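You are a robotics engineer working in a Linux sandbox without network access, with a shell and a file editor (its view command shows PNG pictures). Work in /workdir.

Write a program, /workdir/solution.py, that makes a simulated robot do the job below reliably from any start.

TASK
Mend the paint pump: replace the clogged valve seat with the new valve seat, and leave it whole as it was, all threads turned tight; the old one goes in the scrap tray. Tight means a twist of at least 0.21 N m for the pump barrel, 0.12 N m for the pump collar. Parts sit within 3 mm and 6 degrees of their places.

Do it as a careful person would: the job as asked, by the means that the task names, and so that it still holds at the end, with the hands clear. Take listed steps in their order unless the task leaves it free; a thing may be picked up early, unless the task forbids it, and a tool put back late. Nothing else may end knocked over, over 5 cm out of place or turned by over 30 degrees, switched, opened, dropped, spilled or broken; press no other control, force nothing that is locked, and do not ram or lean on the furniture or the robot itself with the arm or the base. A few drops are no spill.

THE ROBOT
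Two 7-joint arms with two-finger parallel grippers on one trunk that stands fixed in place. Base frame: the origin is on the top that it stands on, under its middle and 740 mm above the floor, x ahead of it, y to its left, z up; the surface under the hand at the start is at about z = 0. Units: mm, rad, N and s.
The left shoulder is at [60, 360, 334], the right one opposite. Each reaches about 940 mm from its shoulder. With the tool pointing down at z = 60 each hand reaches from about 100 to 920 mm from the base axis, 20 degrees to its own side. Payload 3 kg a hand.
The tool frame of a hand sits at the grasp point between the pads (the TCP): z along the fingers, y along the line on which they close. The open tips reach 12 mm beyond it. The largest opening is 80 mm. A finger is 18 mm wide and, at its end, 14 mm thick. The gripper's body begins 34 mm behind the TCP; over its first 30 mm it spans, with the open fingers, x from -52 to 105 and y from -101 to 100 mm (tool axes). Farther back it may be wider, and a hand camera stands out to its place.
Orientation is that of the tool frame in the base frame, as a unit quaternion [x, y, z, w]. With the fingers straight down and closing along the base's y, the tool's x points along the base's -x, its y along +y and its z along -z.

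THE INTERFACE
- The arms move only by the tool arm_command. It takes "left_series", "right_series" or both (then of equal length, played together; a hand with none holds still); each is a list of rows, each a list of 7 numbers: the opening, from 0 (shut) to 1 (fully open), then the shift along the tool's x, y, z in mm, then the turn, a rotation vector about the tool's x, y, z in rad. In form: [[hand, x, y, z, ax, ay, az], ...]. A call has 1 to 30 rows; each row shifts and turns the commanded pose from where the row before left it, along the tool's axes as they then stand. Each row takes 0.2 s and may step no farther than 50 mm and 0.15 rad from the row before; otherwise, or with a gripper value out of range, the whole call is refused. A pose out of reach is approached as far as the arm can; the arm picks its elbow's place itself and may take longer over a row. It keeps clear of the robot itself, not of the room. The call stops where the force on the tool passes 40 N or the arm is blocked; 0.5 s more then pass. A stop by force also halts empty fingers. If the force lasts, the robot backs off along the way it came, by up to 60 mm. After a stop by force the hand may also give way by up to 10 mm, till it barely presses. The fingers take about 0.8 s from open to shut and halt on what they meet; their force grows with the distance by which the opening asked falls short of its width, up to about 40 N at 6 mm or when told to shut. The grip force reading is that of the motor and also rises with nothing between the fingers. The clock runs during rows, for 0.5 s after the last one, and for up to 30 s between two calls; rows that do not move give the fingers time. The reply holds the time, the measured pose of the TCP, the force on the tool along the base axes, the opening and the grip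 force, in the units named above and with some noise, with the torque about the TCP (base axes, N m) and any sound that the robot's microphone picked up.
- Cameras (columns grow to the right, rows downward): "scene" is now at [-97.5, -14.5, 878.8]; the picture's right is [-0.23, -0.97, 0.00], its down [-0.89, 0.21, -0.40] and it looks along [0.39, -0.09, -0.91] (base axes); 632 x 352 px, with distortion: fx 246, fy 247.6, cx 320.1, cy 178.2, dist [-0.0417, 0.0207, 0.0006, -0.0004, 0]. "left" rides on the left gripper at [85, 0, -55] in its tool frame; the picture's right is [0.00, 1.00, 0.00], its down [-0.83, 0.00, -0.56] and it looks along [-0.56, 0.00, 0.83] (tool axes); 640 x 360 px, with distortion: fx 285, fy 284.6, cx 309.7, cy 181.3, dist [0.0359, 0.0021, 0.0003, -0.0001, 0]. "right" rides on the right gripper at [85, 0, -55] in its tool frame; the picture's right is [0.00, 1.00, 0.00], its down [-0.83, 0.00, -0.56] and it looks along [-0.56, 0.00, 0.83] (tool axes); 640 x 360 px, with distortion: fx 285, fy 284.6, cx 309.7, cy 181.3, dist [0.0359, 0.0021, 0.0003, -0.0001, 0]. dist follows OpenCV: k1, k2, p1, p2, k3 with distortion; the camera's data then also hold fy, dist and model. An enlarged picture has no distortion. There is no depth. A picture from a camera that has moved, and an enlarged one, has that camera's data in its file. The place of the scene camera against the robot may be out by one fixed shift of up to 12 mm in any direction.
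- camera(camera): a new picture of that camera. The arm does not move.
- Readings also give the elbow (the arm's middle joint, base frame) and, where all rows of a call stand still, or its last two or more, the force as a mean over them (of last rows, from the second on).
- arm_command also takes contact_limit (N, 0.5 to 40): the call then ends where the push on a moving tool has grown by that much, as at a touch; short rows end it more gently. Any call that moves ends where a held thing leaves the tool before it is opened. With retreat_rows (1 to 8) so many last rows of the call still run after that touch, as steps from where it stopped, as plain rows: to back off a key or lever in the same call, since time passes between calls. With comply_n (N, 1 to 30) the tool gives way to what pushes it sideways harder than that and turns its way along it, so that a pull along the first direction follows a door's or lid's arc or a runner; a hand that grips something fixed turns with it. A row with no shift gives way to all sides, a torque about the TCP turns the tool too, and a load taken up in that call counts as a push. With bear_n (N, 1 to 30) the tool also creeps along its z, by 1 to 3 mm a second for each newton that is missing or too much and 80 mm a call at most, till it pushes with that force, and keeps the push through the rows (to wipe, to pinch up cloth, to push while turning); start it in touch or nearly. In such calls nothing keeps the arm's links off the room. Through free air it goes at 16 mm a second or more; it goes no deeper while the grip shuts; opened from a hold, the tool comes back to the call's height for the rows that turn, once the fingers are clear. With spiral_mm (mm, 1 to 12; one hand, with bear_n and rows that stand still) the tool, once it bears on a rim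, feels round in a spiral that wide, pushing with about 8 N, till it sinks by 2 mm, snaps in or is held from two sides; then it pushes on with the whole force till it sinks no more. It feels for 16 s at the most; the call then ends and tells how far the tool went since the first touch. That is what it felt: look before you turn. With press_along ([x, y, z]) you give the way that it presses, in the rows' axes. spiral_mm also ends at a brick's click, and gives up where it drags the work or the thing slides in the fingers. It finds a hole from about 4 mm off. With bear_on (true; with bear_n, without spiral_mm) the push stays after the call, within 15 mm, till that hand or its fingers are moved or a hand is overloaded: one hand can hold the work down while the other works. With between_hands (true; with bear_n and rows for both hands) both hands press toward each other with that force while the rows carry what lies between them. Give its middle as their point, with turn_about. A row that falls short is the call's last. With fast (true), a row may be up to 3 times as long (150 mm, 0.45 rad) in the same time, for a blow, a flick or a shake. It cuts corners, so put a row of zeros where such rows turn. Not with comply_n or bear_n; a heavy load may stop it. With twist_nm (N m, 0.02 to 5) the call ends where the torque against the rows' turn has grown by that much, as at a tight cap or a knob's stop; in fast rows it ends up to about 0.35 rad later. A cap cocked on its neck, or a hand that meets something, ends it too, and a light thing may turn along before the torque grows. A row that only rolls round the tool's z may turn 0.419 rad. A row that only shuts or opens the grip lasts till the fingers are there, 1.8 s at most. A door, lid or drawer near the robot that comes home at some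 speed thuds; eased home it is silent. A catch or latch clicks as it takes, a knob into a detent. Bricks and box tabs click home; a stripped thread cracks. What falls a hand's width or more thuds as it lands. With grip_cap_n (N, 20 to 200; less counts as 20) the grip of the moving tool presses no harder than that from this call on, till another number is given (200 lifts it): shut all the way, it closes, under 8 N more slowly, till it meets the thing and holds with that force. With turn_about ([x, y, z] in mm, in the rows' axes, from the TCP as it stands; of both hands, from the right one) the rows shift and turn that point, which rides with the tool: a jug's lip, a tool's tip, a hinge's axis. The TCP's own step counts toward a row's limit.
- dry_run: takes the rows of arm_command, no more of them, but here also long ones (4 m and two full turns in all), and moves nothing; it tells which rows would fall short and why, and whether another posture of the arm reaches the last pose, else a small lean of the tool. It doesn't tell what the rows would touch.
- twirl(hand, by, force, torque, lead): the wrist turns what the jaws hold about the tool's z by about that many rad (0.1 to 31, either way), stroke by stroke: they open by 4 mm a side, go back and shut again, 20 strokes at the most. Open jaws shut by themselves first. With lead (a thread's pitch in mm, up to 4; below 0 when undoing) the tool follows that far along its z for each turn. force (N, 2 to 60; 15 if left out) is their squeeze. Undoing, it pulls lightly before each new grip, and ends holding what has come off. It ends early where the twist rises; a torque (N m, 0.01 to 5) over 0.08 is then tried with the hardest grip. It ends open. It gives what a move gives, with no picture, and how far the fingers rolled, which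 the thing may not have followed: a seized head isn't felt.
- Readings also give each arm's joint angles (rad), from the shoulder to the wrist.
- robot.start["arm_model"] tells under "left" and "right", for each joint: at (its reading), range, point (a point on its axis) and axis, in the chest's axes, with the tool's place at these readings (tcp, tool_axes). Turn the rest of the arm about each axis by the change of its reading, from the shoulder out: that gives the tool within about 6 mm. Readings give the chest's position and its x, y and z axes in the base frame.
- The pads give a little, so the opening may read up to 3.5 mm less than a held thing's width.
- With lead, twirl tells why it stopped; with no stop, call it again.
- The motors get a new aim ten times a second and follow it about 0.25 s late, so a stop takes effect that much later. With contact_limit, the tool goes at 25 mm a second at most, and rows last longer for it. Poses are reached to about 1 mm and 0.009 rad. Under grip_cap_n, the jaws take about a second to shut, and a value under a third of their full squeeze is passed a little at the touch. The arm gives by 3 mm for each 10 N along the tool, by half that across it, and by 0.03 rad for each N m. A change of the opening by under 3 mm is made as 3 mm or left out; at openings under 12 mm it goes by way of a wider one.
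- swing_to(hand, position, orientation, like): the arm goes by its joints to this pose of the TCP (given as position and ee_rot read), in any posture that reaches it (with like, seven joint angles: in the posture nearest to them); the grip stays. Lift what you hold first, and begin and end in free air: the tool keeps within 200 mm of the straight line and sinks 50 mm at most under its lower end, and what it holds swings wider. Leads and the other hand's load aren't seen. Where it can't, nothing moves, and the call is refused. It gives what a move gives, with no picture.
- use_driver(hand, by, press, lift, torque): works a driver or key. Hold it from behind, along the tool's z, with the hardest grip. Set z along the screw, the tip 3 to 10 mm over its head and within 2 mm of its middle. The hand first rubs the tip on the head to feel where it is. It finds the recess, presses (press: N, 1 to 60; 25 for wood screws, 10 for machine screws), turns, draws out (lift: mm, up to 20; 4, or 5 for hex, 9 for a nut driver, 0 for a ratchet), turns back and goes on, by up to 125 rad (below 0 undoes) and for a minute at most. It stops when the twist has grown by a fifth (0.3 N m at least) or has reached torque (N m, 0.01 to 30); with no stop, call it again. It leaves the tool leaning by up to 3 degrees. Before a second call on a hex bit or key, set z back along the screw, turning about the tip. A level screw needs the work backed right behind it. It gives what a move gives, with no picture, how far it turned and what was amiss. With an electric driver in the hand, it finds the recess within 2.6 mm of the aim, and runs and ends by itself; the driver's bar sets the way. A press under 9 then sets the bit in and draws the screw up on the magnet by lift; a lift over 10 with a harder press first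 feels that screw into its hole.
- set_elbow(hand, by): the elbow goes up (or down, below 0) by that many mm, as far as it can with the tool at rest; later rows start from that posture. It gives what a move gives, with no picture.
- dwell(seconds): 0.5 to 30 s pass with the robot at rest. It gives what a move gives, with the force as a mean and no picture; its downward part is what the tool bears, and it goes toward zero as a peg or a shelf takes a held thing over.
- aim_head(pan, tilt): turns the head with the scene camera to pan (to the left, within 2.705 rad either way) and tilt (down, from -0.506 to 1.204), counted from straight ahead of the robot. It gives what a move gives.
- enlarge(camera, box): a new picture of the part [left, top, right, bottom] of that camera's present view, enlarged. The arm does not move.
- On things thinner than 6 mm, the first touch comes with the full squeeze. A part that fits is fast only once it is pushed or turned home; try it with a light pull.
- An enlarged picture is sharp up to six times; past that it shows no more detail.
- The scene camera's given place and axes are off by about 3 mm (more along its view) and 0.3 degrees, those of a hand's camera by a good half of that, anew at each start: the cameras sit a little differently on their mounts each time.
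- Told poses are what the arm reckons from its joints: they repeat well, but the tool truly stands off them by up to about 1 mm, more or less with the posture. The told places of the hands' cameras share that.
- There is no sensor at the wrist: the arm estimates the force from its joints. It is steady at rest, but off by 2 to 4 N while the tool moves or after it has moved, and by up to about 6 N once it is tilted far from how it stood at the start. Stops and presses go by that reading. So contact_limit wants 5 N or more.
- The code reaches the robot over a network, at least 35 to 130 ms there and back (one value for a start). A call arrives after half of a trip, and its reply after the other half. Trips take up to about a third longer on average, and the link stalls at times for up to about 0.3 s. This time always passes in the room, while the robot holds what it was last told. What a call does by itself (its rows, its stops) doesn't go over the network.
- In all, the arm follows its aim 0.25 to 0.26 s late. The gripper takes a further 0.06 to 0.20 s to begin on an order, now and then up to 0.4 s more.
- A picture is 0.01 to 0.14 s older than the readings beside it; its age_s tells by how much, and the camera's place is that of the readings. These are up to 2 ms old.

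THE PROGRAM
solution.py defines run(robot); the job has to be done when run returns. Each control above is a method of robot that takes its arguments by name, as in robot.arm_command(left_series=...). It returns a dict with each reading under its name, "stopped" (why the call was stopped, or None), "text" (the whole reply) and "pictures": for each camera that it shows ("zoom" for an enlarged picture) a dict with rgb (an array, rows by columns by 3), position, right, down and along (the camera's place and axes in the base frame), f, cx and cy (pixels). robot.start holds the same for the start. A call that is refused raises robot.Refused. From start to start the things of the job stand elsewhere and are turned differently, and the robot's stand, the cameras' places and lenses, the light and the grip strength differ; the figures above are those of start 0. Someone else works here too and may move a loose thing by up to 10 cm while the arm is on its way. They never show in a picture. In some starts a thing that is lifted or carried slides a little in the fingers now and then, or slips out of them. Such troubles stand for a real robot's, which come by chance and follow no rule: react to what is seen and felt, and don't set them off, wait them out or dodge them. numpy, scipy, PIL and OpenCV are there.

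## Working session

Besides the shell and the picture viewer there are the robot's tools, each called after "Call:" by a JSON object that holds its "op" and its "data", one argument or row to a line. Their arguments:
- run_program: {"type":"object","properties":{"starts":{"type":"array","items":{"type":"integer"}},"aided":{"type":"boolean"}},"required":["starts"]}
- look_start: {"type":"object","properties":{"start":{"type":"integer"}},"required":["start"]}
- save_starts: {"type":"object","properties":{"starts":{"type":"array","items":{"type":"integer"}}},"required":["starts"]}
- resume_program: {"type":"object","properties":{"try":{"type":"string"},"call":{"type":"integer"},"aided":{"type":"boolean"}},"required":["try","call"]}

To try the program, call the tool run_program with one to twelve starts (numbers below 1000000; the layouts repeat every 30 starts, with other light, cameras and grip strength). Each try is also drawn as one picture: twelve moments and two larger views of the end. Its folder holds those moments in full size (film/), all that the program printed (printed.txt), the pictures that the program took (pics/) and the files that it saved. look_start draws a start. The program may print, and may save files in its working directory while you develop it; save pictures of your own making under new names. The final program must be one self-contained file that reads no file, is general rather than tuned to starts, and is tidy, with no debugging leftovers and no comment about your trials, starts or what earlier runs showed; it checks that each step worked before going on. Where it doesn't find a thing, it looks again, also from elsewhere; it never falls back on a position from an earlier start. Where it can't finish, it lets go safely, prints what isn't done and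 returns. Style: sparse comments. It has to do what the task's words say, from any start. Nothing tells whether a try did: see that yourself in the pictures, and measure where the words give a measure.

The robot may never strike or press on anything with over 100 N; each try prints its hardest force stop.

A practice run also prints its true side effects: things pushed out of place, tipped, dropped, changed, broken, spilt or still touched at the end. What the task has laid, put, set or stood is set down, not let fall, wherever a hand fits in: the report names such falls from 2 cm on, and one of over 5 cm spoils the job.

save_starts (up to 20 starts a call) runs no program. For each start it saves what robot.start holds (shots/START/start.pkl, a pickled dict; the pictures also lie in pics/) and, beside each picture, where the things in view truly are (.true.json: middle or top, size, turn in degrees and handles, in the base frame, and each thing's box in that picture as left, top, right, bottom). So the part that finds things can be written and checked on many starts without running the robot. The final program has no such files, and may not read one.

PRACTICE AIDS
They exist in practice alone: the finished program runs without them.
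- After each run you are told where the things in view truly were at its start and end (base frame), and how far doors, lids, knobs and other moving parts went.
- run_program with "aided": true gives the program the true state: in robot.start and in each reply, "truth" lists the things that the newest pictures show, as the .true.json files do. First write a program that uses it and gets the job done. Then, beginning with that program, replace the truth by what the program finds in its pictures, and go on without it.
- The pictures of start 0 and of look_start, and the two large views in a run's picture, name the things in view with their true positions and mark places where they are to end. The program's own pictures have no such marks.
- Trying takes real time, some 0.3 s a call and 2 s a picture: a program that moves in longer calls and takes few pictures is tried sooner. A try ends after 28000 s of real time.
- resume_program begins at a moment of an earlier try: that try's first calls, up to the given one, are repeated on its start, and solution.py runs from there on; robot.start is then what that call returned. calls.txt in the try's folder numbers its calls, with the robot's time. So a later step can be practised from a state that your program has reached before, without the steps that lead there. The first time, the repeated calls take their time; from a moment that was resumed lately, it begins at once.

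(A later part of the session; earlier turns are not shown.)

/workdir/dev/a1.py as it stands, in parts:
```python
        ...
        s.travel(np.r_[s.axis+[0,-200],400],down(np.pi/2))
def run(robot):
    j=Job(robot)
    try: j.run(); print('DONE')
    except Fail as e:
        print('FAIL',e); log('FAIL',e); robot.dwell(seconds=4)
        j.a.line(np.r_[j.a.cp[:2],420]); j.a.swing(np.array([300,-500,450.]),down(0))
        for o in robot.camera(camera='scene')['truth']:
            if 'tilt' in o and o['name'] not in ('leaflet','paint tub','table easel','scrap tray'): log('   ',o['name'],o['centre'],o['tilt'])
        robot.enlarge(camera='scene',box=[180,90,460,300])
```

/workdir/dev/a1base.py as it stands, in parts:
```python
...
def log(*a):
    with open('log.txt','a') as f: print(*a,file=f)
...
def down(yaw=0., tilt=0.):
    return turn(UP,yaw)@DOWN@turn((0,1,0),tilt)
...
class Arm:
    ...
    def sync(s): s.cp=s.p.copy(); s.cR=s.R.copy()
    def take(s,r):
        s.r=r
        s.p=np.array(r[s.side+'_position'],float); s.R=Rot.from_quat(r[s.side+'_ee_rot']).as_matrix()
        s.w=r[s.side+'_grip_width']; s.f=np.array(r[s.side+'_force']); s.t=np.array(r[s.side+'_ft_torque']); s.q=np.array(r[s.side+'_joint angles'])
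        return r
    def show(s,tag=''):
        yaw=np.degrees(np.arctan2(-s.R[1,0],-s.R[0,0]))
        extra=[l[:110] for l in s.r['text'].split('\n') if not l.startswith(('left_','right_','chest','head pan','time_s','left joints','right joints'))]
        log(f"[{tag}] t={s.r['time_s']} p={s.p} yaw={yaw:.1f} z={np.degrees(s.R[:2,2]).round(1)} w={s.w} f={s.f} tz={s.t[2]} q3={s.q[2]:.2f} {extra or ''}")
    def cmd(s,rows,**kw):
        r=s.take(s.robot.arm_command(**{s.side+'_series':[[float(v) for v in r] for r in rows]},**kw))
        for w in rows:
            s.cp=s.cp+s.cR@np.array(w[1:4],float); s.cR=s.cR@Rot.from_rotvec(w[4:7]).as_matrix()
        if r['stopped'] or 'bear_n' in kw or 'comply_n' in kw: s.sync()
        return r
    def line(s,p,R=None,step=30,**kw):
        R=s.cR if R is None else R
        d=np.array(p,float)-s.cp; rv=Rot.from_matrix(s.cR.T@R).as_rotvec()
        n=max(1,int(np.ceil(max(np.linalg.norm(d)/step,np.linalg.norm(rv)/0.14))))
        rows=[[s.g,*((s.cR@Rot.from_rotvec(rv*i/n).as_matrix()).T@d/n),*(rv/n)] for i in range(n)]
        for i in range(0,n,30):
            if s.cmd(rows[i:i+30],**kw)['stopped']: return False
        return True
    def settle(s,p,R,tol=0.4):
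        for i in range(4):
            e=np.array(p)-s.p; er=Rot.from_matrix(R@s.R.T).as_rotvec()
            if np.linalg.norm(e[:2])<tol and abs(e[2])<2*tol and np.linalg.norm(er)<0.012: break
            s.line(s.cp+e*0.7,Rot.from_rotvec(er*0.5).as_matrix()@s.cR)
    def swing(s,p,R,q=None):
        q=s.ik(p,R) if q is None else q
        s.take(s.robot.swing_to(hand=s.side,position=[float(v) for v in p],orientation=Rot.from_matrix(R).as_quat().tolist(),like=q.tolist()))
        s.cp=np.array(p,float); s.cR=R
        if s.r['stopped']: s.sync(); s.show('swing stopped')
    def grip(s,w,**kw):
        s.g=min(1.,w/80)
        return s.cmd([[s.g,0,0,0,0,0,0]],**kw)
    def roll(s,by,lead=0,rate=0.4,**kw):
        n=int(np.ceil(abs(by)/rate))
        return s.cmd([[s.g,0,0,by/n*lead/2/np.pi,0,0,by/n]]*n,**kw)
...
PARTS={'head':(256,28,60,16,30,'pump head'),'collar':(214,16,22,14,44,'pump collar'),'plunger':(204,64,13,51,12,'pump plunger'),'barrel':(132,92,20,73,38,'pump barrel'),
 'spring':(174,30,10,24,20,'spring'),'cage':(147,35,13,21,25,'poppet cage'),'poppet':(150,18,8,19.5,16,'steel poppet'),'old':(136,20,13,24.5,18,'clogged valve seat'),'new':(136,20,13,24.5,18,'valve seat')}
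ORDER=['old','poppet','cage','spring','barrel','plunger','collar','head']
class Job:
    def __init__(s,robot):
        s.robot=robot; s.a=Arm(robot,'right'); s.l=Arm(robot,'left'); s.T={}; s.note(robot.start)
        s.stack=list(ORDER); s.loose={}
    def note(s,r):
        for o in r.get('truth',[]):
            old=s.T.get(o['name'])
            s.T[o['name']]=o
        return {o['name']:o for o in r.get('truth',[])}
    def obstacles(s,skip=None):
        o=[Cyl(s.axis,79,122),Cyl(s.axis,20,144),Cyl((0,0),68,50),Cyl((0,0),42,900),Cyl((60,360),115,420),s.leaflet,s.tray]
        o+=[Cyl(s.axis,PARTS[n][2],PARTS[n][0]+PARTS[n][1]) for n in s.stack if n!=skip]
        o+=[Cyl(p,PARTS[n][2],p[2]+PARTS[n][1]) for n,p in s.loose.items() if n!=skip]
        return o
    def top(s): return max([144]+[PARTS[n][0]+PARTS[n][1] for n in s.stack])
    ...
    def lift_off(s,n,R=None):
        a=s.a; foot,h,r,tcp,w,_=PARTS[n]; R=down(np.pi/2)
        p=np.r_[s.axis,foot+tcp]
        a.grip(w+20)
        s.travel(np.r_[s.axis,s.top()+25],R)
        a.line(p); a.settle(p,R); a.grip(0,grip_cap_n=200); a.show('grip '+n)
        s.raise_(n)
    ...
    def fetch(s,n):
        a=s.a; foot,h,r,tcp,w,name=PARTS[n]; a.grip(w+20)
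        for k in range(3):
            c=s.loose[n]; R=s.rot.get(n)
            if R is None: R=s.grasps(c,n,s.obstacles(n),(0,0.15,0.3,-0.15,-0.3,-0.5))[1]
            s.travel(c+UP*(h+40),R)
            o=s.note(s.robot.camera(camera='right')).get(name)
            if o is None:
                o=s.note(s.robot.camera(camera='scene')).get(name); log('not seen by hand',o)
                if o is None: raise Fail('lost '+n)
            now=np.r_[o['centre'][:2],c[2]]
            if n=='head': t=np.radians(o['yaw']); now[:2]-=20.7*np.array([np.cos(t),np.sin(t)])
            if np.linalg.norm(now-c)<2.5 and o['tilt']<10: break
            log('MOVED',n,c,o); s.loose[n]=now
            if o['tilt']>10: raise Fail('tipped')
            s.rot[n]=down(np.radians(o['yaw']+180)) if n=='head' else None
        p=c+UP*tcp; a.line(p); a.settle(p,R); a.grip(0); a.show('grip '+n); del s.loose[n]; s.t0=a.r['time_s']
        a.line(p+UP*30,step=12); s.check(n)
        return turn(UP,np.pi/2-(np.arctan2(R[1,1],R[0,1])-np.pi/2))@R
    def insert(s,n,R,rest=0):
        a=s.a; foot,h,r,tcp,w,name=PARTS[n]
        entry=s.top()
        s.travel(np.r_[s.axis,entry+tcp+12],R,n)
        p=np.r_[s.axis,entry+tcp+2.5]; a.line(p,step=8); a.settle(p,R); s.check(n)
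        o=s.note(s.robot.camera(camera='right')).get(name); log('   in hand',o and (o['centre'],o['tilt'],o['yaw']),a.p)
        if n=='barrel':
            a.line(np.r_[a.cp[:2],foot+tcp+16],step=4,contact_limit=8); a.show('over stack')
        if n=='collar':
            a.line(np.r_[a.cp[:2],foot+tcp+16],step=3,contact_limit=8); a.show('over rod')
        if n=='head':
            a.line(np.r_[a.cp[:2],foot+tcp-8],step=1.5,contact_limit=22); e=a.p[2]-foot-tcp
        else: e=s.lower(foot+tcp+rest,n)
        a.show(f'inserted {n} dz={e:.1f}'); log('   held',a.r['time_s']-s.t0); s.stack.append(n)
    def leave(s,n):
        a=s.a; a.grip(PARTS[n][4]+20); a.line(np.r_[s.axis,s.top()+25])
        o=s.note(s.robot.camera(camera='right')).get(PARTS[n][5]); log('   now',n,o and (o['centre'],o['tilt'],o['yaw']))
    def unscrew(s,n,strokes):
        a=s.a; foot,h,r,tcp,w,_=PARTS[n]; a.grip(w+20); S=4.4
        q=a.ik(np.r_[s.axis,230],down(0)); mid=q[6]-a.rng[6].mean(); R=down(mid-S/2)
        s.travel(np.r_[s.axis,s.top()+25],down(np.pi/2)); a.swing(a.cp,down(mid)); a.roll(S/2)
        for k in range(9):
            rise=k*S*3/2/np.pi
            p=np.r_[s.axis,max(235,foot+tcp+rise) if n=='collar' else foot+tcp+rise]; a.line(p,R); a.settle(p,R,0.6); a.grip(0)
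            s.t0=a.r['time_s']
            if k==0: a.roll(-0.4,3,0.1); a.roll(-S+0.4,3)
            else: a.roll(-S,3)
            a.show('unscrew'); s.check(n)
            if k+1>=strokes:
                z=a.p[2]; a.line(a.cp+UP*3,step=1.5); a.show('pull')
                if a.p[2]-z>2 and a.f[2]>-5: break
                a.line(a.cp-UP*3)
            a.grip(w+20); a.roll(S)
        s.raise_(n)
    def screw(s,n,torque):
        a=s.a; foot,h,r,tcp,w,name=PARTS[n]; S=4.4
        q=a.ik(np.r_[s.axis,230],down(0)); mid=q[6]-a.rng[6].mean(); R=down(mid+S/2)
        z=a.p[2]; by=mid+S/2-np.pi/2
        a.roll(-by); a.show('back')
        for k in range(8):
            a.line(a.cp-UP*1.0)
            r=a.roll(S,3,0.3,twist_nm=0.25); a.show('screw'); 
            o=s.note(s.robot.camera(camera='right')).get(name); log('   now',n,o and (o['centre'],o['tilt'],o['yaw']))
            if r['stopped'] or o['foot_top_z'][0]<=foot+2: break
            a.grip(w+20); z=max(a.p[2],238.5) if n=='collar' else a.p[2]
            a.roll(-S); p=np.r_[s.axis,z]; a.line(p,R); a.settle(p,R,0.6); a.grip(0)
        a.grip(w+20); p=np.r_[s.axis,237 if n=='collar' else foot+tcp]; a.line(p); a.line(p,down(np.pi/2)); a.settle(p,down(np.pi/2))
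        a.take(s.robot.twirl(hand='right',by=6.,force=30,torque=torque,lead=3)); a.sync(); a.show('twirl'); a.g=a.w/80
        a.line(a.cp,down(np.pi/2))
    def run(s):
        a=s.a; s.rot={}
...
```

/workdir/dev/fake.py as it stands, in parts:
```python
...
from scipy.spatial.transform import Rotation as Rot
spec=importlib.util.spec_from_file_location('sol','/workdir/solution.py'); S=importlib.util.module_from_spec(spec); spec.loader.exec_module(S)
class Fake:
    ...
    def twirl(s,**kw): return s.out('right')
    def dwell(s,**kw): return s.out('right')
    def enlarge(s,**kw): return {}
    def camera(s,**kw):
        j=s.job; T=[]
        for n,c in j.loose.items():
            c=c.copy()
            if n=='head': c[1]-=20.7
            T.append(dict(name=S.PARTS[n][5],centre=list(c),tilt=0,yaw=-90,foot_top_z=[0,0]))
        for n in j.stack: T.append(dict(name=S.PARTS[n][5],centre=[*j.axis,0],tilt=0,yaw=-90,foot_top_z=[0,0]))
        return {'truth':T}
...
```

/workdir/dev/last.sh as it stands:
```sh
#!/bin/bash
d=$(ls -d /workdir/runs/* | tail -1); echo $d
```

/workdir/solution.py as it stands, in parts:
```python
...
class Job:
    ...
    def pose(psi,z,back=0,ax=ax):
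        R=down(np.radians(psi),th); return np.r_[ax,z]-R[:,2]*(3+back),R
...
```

View /tmp/m1.png

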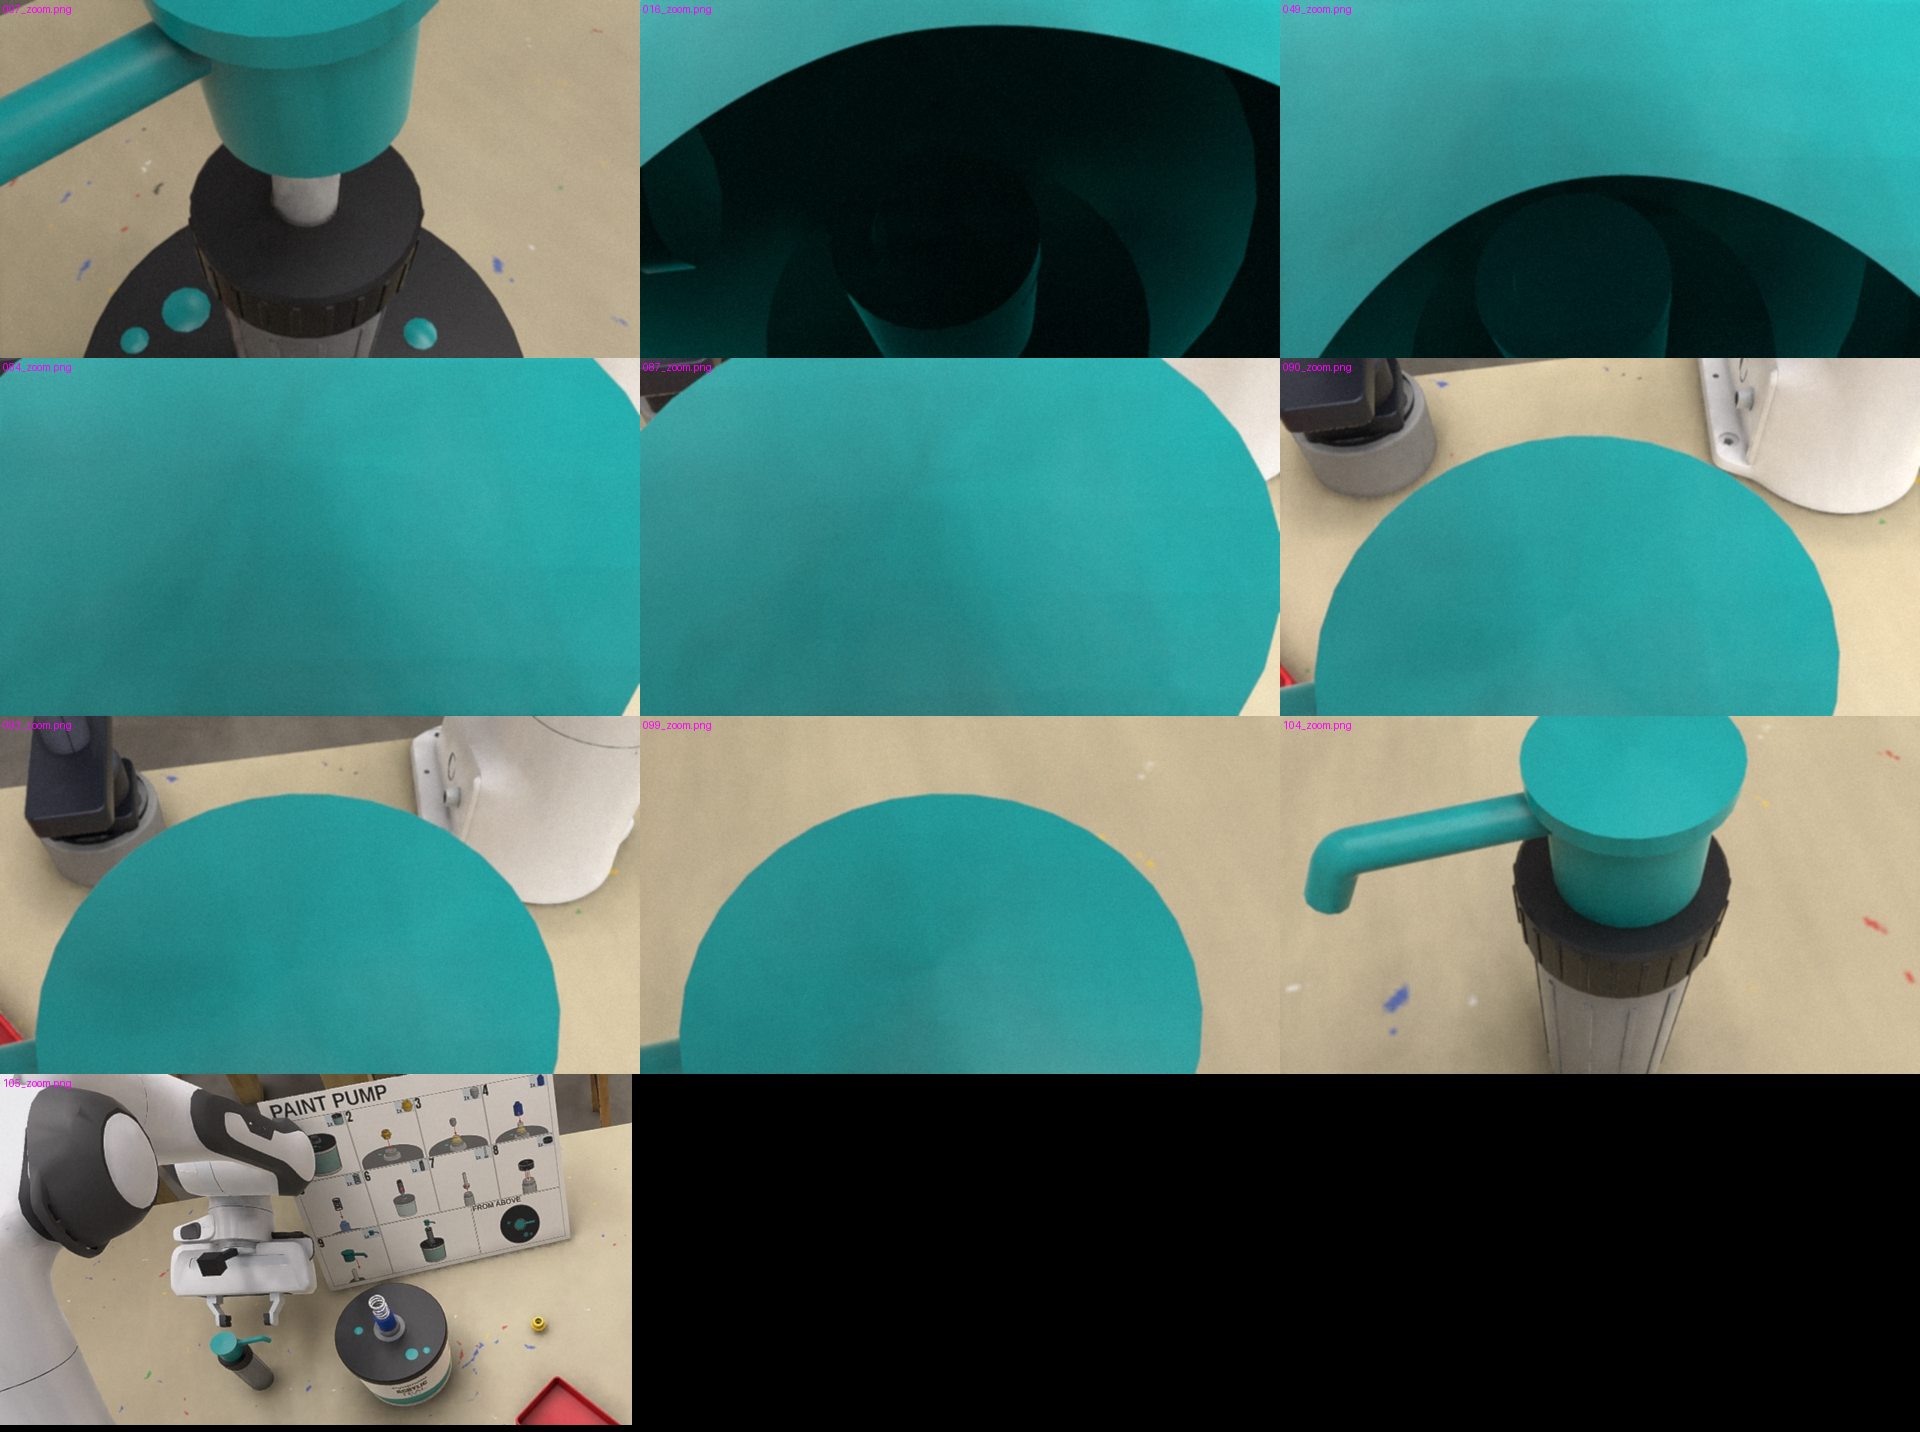

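```bash
cd /workdir; d=$(sh dev/last.sh); python - <<'E'
import re,glob
for l in open(sorted(glob.glob('/workdir/runs/017*/log.txt'))[0]):
    if l.startswith('      [('):
        T=eval(l); print('     ',[(n[5:],c,y,t) for n,c,y,t in T if n in('pump barrel','paint tub','pump head')])
    elif l.startswith('['): print(l[:110].strip())
E
```

```text
[near] t=7.8 p=[386.6  69.1 220.4] yaw=-39.7 z=[-39.9  33.4] w=56.1 f=[ 1.9  0.6 -1.8] tz=0.25 q3=0.04
      [('barrel', [350.0, 100.0, 178.0], -90.0, 0), ('head', [347.0, 79.0, 268.0], -97.0, 6), (' tub', [350.0, 100.0, 72.0], -90.0, 0)]
[orbit] t=12.0 p=[347.5  97.2 198.8] yaw=-140.3 z=[39.7 33.4] w=56.1 f=[-0.6  0.1 -0.5] tz=-0.07 q3=0.30
[grip] t=14.5 p=[347.5  97.6 198.9] yaw=-139.8 z=[39.6 33.6] w=37.5 f=[-0.6 -0.4 -0.8] tz=0.15 q3=0.30
[orbit] t=18.4 p=[353.5  99.9 200.2] yaw=-10.4 z=[-51.1   8.9] w=37.5 f=[ 5.9  5.4 -0.9] tz=0.1 q3=-0.04
      [('barrel', [349.0, 100.0, 179.0], 39.0, 0), ('head', [347.0, 79.0, 268.0], -96.0, 6), (' tub', [349.0, 101.0, 72.0], -89.0, 0)]
[orbit] t=23.8 p=[347.2  98.3 199.5] yaw=-140.2 z=[39.8 33.4] w=55.5 f=[-2.5 -0.6 -0.3] tz=-0.11 q3=0.31
[grip] t=26.4 p=[347.1  98.4 199.5] yaw=-139.8 z=[39.6 33.6] w=38.1 f=[-2.4 -0.4 -0.1] tz=-0.13 q3=0.31
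[orbit] t=30.2 p=[353.5 100.  200.5] yaw=-10.3 z=[-51.1   8.9] w=38.1 f=[ 6.   0.1 -4.2] tz=0.07 q3=-0.03
      [('barrel', [349.0, 101.0, 180.0], 169.0, 0), ('head', [347.0, 79.0, 268.0], -96.0, 6), (' tub', [349.0, 101.0, 72.0], -89.0, 0)]
[orbit] t=35.8 p=[346.7  99.6 200.9] yaw=-140.0 z=[39.7 33.4] w=56.1 f=[-1.2 -1.5  0.4] tz=0.07 q3=0.32
[grip] t=38.4 p=[347.4  98.9 201. ] yaw=-140.4 z=[39.8 33.3] w=37.5 f=[ 0.8 -4.8  0.7] tz=-0.03 q3=0.32
[orbit] t=42.2 p=[353.  100.3 202.1] yaw=-10.3 z=[-51.1   8.9] w=37.5 f=[ 5.4 -1.3 -3.5] tz=0.13 q3=-0.02
      [('barrel', [349.0, 101.0, 181.0], -61.0, 0), ('head', [347.0, 79.0, 268.0], -96.0, 5), (' tub', [349.0, 101.0, 72.0], -89.0, 0)]
[orbit] t=47.8 p=[346.8  99.9 201.8] yaw=-139.8 z=[39.9 33.2] w=55.5 f=[-1.4 -0.6  0.1] tz=0.14 q3=0.33
[grip] t=49.9 p=[347.5  99.5 201.6] yaw=-139.9 z=[39.9 33.2] w=37.5 f=[ 3.5 -3.9  0. ] tz=0.18 q3=0.33
[orbit] t=53.7 p=[352.2 100.3 202.8] yaw=-10.7 z=[-51.    9.1] w=37.5 f=[ 4.8 -6.1 -2.5] tz=-0.19 q3=-0.01
      [('barrel', [349.0, 101.0, 183.0], 69.0, 0), ('head', [347.0, 80.0, 268.0], -96.0, 5), (' tub', [349.0, 101.0, 72.0], -89.0, 0)]
[orbit] t=59.2 p=[346.  101.8 202.1] yaw=-140.4 z=[39.7 33.6] w=56.4 f=[-1.6 -0.1 -0.5] tz=-0.15 q3=0.35
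[grip] t=61.3 p=[347.4 100.5 202.6] yaw=-140.4 z=[39.8 33.3] w=38.1 f=[ 2.6 -4.  -0.7] tz=-0.14 q3=0.35
[orbit] t=65.1 p=[352.  101.1 203.2] yaw=-11.2 z=[-51.2   9. ] w=38.1 f=[ 4.4 -6.7  0.4] tz=-0.08 q3=0.00
      [('barrel', [350.0, 101.0, 184.0], -161.0, 0), ('head', [347.0, 80.0, 268.0], -95.0, 5), (' tub', [350.0, 101.0, 72.0], -89.0, 0)]
[orbit] t=70.8 p=[346.  102.5 203.1] yaw=-140.1 z=[39.8 33.3] w=56.1 f=[ 0.1  0.7 -1.4] tz=-0.12 q3=0.36
[grip] t=73.3 p=[347.4 100.8 203.5] yaw=-140.1 z=[39.8 33.3] w=37.5 f=[ 3.9 -2.9 -1.6] tz=-0.15 q3=0.36
[orbit] t=77.1 p=[352.5 102.7 204.1] yaw=-11.2 z=[-51.1   8.9] w=37.5 f=[ 4.1 -2.8 -2.4] tz=-0.03 q3=-0.00
      [('barrel', [350.0, 103.0, 185.0], -31.0, 0), ('head', [348.0, 82.0, 268.0], -94.0, 5), (' tub', [350.0, 103.0, 72.0], -87.0, 0)]
[orbit] t=82.3 p=[345.4 103.3 203.7] yaw=-139.9 z=[39.8 33.4] w=55.5 f=[-1.2 -0.7  0.2] tz=-0.13 q3=0.35
[grip] t=85.0 p=[346.7 101.8 204.1] yaw=-140.0 z=[39.8 33.3] w=37.5 f=[ 2.2 -4.9  0.2] tz=-0.12 q3=0.35
[orbit] t=88.9 p=[352.9 105.7 205. ] yaw=-10.5 z=[-51.2   8.8] w=37.5 f=[ 6.7  2.4 -1.2] tz=0.23 q3=0.04
      [('barrel', [349.0, 106.0, 186.0], 99.0, 0), ('head', [348.0, 85.0, 269.0], -91.0, 5), (' tub', [349.0, 106.0, 72.0], -84.0, 0)]
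[orbit] t=94.7 p=[345.4 104.5 204.2] yaw=-140.4 z=[39.8 33.3] w=56.4 f=[-1.2 -1.  -0.1] tz=0.14 q3=0.39
[grip] t=96.5 p=[346.2 103.8 204.3] yaw=-140.6 z=[39.7 33.4] w=38.1 f=[ 0.3 -2.4 -0.4] tz=0.15 q3=0.39
[orbit] t=100.4 p=[352.3 107.  205.7] yaw=-10.2 z=[-51.1   9. ] w=38.1 f=[ 5.6  4.9 -0.6] tz=-0.05 q3=0.07
      [('barrel', [347.0, 108.0, 187.0], -131.0, 0), ('head', [347.0, 86.0, 269.0], -88.0, 5), (' tub', [348.0, 108.0, 72.0], -82.0, 0)]
[pull] t=101.5 p=[351.4 106.6 206.1] yaw=-9.8 z=[-51.   9.] w=38.1 f=[ 4.6  2.7 -9. ] tz=0.04 q3=0.07
[orbit] t=108.2 p=[344.8 105.3 205.3] yaw=-140.7 z=[39.8 33.3] w=56.1 f=[-1.3  0.  -0.3] tz=0.04 q3=0.43
[grip] t=110.7 p=[344.7 105.6 205.3] yaw=-140.0 z=[39.6 33.4] w=37.5 f=[-4.   0.7 -0.5] tz=-0.02 q3=0.43
[orbit] t=114.5 p=[351.  106.9 207. ] yaw=-9.2 z=[-51.1   9. ] w=37.5 f=[ 4.2  2.7 -2. ] tz=0.01 q3=0.10
      [('barrel', [346.0, 108.0, 188.0], 0.0, 2), ('head', [346.0, 86.0, 269.0], -88.0, 5), (' tub', [348.0, 108.0, 72.0], -82.0, 0)]
[pull] t=115.8 p=[350.4 106.6 209.6] yaw=-10.1 z=[-51.2   9.1] w=37.5 f=[ 1.9  0.3 -2.5] tz=0.01 q3=0.10
      [('barrel', [346.0, 108.0, 191.0], 0.0, 1), ('head', [346.0, 86.0, 269.0], -88.0, 5), (' tub', [348.0, 108.0, 72.0], -82.0, 0)]
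[lift] t=117.4 p=[350.5 107.  236.6] yaw=-10.1 z=[-51.1   9.1] w=37.5 f=[ 3.6  0.4 -1.4] tz=-0.12 q3=0.10
      [('barrel', [346.0, 108.0, 218.0], 0.0, 1), ('head', [346.0, 87.0, 284.0], -88.0, 3), (' tub', [348.0, 108.0, 72.0], -82.0, 0)]
[lift] t=119.5 p=[350.9 106.6 279.1] yaw=-10.2 z=[-51.1   9. ] w=37.5 f=[ 1.   1.1 -2.2] tz=-0.07 q3=0.11
      [('barrel', [346.0, 107.0, 260.0], 0.0, 1), ('head', [347.0, 87.0, 326.0], -88.0, 3), (' tub', [348.0, 108.0, 72.0], -82.0, 0)]
[parked] t=126.1 p=[380.7 336.9  64.9] yaw=-10.1 z=[-51.2   9.1] w=37.5 f=[ 2.5  0.7 -0.8] tz=0.17 q3=-0.09 ['
      [('barrel', [376.0, 338.0, 46.0], 0.0, 1), ('head', [376.0, 317.0, 112.0], -88.0, 3), (' tub', [348.0, 108.0, 72.0], -82.0, 0)]
      [('barrel', [377.0, 338.0, 46.0], 0.0, 0), ('head', [379.0, 318.0, 112.0], -87.0, 3), (' tub', [348.0, 108.0, 72.0], -82.0, 0)]
```

```bash
cd /workdir
python - <<'E'
s=open('dev/a1base.py').read()
s=s.replace("    def obstacles(s,skip=None):",'''    def snap(s,tag,P,half=45):
        a=s.a; L=a.R.T@(np.array(P,float)-a.p)-[85,0,-55]; x,y,z=L[1],L@[-.83,0,-.56],L@[-.56,0,.83]
        u,v,h=310+285*x/z,181+285*y/z,min(179,max(30,285*half/z)); w=h*16/9
        u,v=np.clip(u,w,640-w),np.clip(v,h,360-h)
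        r=s.robot.enlarge(camera='right',box=[int(u-w),int(v-h),int(u+w),int(v+h)])
        s.shots.append(dict(tag=tag,pic=r['pictures']['zoom'],truth=r.get('truth'),p=a.p,R=a.R,w=a.w,P=P))
        pickle.dump(s.shots,open('shots.pkl','wb'))
    def obstacles(s,skip=None):''')
s=s.replace("s.stack=list(ORDER); s.loose={}","s.stack=list(ORDER); s.loose={}; s.shots=[]")
s=s.replace("        a.line(p); a.settle(p,R); a.grip(0,grip_cap_n=200)","        s.snap('stack '+n,np.r_[s.axis,foot+h/2]); a.line(p); a.settle(p,R); a.grip(0,grip_cap_n=200)")
s=s.replace("        p=c+UP*tcp; a.line(p); a.settle(p,R); a.grip(0); a.show('grip '+n);","        s.snap('loose '+n,c+UP*h/2,max(30,h*.7)); p=c+UP*tcp; a.line(p); a.settle(p,R); a.grip(0); a.show('grip '+n); s.snap('gripped '+n,c+UP*h/2,max(30,h*.5));")
s=s.replace("        o=s.note(s.robot.camera(camera='right')).get(name); log('   in hand'","        s.snap('over '+n,np.r_[s.axis,entry+h/3],40); o={t['name']:t for t in s.shots[-1]['truth']}.get(name); log('   in hand'")
s=s.replace("a.swing(a.cp,down(mid)); a.roll(S/2)","s.snap('stack '+n,np.r_[s.axis,foot+h*.7]); a.swing(a.cp,down(mid)); a.roll(S/2)")
s=s.replace("r=a.roll(S,3,0.3,twist_nm=0.25); a.show('screw'); ","r=a.roll(left,3); a.show('screw'); ")
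s=s.replace("        for k in range(8):\n            a.line(a.cp-UP*1.0)","        left=S\n        for k in range(8):\n            a.line(a.cp-UP*1.0)")
s=s.replace("            if r['stopped'] or o['foot_top_z'][0]<=foot+2: break\n","            rest=np.radians((o['yaw']+90)%360); rest+=2*np.pi*round((o['foot_top_z'][0]-foot)/3-rest/2/np.pi)\n            if rest<0.15: break\n            left=min(S,rest)\n")
s=s.replace("a.roll(-S); p=np.r_[s.axis,z]","a.roll(-S); p=np.r_[s.axis,z]")
s=s.replace("""        a.grip(w+20); p=np.r_[s.axis,237 if n=='collar' else foot+tcp]; a.line(p); a.line(p,down(np.pi/2)); a.settle(p,down(np.pi/2))
        a.take(s.robot.twirl(hand='right',by=6.,force=30,torque=torque,lead=3)); a.sync(); a.show('twirl'); a.g=a.w/80
        a.line(a.cp,down(np.pi/2))
""","""        a.grip(w+20); a.line(np.r_[s.axis,s.top()+25]); a.swing(a.cp,down(np.pi/2))
""")
s=s.replace("        o=s.note(s.robot.camera(camera='right')).get(PARTS[n][5]); log('   now'","        s.snap('after '+n,np.r_[s.axis,s.top()-20]); o={t['name']:t for t in s.shots[-1]['truth']}.get(PARTS[n][5]); log('   now'")
s=s.replace("            if r['stopped'] or","            if r['stopped'] or").replace("            a.grip(w+20); z=max(a.p[2],238.5) if n=='collar' else a.p[2]\n            a.roll(-S)","            a.grip(w+20); z=max(a.p[2],238.5) if n=='collar' else a.p[2]\n            a.roll(-last)").replace("r=a.roll(left,3); a.show","r=a.roll(left,3); last=left; a.show")
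s+='''def run(robot):
    j=Job(robot)
    try: j.run(); print('DONE')
    except (Fail,robot.Refused) as e:
        print('FAIL',e); log('FAIL',e); robot.dwell(seconds=4)
        j.a.line(np.r_[j.a.cp[:2],420]); j.a.swing(np.array([300,-500,450.]),down(0))
        for o in robot.camera(camera='scene')['truth']:
            if 'tilt' in o and o['name'] not in ('leaflet','paint tub','table easel','scrap tray'): log('   ',o['name'],o['centre'],o['tilt'])
        robot.enlarge(camera='scene',box=[180,90,460,300])
'''
open('dev/a2.py','w').write(s); open('solution.py','w').write(s)
E
diff dev/a1.py dev/a2.py | grep '^>' | cut -c1-170 | sed -n 12,34p; cat dev/fake.py | head -60
```

```text
>         s.snap('after '+n,np.r_[s.axis,s.top()-20]); o={t['name']:t for t in s.shots[-1]['truth']}.get(PARTS[n][5]); log('   now',n,o and (o['centre'],o['tilt'],o['yaw'
>         s.travel(np.r_[s.axis,s.top()+25],down(np.pi/2)); s.snap('stack '+n,np.r_[s.axis,foot+h*.7]); a.swing(a.cp,down(mid)); a.roll(S/2)
>         left=S
>             r=a.roll(left,3); last=left; a.show('screw'); 
>             rest=np.radians((o['yaw']+90)%360); rest+=2*np.pi*round((o['foot_top_z'][0]-foot)/3-rest/2/np.pi)
>             if rest<0.15: break
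>             left=min(S,rest)
>             a.roll(-last); p=np.r_[s.axis,z]; a.line(p,R); a.settle(p,R,0.6); a.grip(0)
>         a.grip(w+20); a.line(np.r_[s.axis,s.top()+25]); a.swing(a.cp,down(np.pi/2))
>     except (Fail,robot.Refused) as e:
"""Kinematic stand-in to catch crashes."""
import pickle,json,sys,numpy as np,time,importlib.util
from scipy.spatial.transform import Rotation as Rot
spec=importlib.util.spec_from_file_location('sol','/workdir/solution.py'); S=importlib.util.module_from_spec(spec); spec.loader.exec_module(S)
class Fake:
    class Refused(Exception): pass
    def __init__(s,n):
        s.start=pickle.load(open(f'/workdir/shots/{n}/start.pkl','rb')); s.start['truth']=json.load(open(f'/workdir/shots/{n}/pics/000_scene.true.json'))['things']
        s.r=dict(s.start); s.r['text']=''; s.A={k:S.Arm(s,k) for k in ('left','right')}; s.n=0
    def out(s,side):
        a=s.A[side]; q=a.ik(a.p,a.R); s.n+=1
        s.r.update({side+'_position':a.p.tolist(),side+'_ee_rot':Rot.from_matrix(a.R).as_quat().tolist(),side+'_grip_width':45}); 
        if q is not None: s.r[side+'_joint angles']=q.tolist()
        else: print('no ik',a.p)
        return dict(s.r)
    def arm_command(s,right_series=None,**kw):
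        a=s.A['right']; assert len(right_series)<=30
        for w in right_series: a.p=a.p+a.R@np.array(w[1:4]); a.R=a.R@Rot.from_rotvec(w[4:]).as_matrix()
        return s.out('right')
    def swing_to(s,hand,position,orientation,like):
        a=s.A[hand]; a.p=np.array(position); a.R=Rot.from_quat(orientation).as_matrix(); return s.out(hand)
    def twirl(s,**kw): return s.out('right')
    def dwell(s,**kw): return s.out('right')
    def enlarge(s,**kw): return {}
    def camera(s,**kw):
        j=s.job; T=[]
        for n,c in j.loose.items():
            c=c.copy()
            if n=='head': c[1]-=20.7
            T.append(dict(name=S.PARTS[n][5],centre=list(c),tilt=0,yaw=-90,foot_top_z=[0,0]))
        for n in j.stack: T.append(dict(name=S.PARTS[n][5],centre=[*j.axis,0],tilt=0,yaw=-90,foot_top_z=[0,0]))
        return {'truth':T}
for n in map(int,sys.argv[1:]):
    f=Fake(n); j=S.Job(f); f.job=j; t=time.time(); S.log=lambda *a: print('  ',*a) if a[0] in ('spot','new','tray') else None
    try: j.run(); print(n,'ok',f.n,time.time()-t)
    except Exception as e: print(n,'ERR',repr(e))
```

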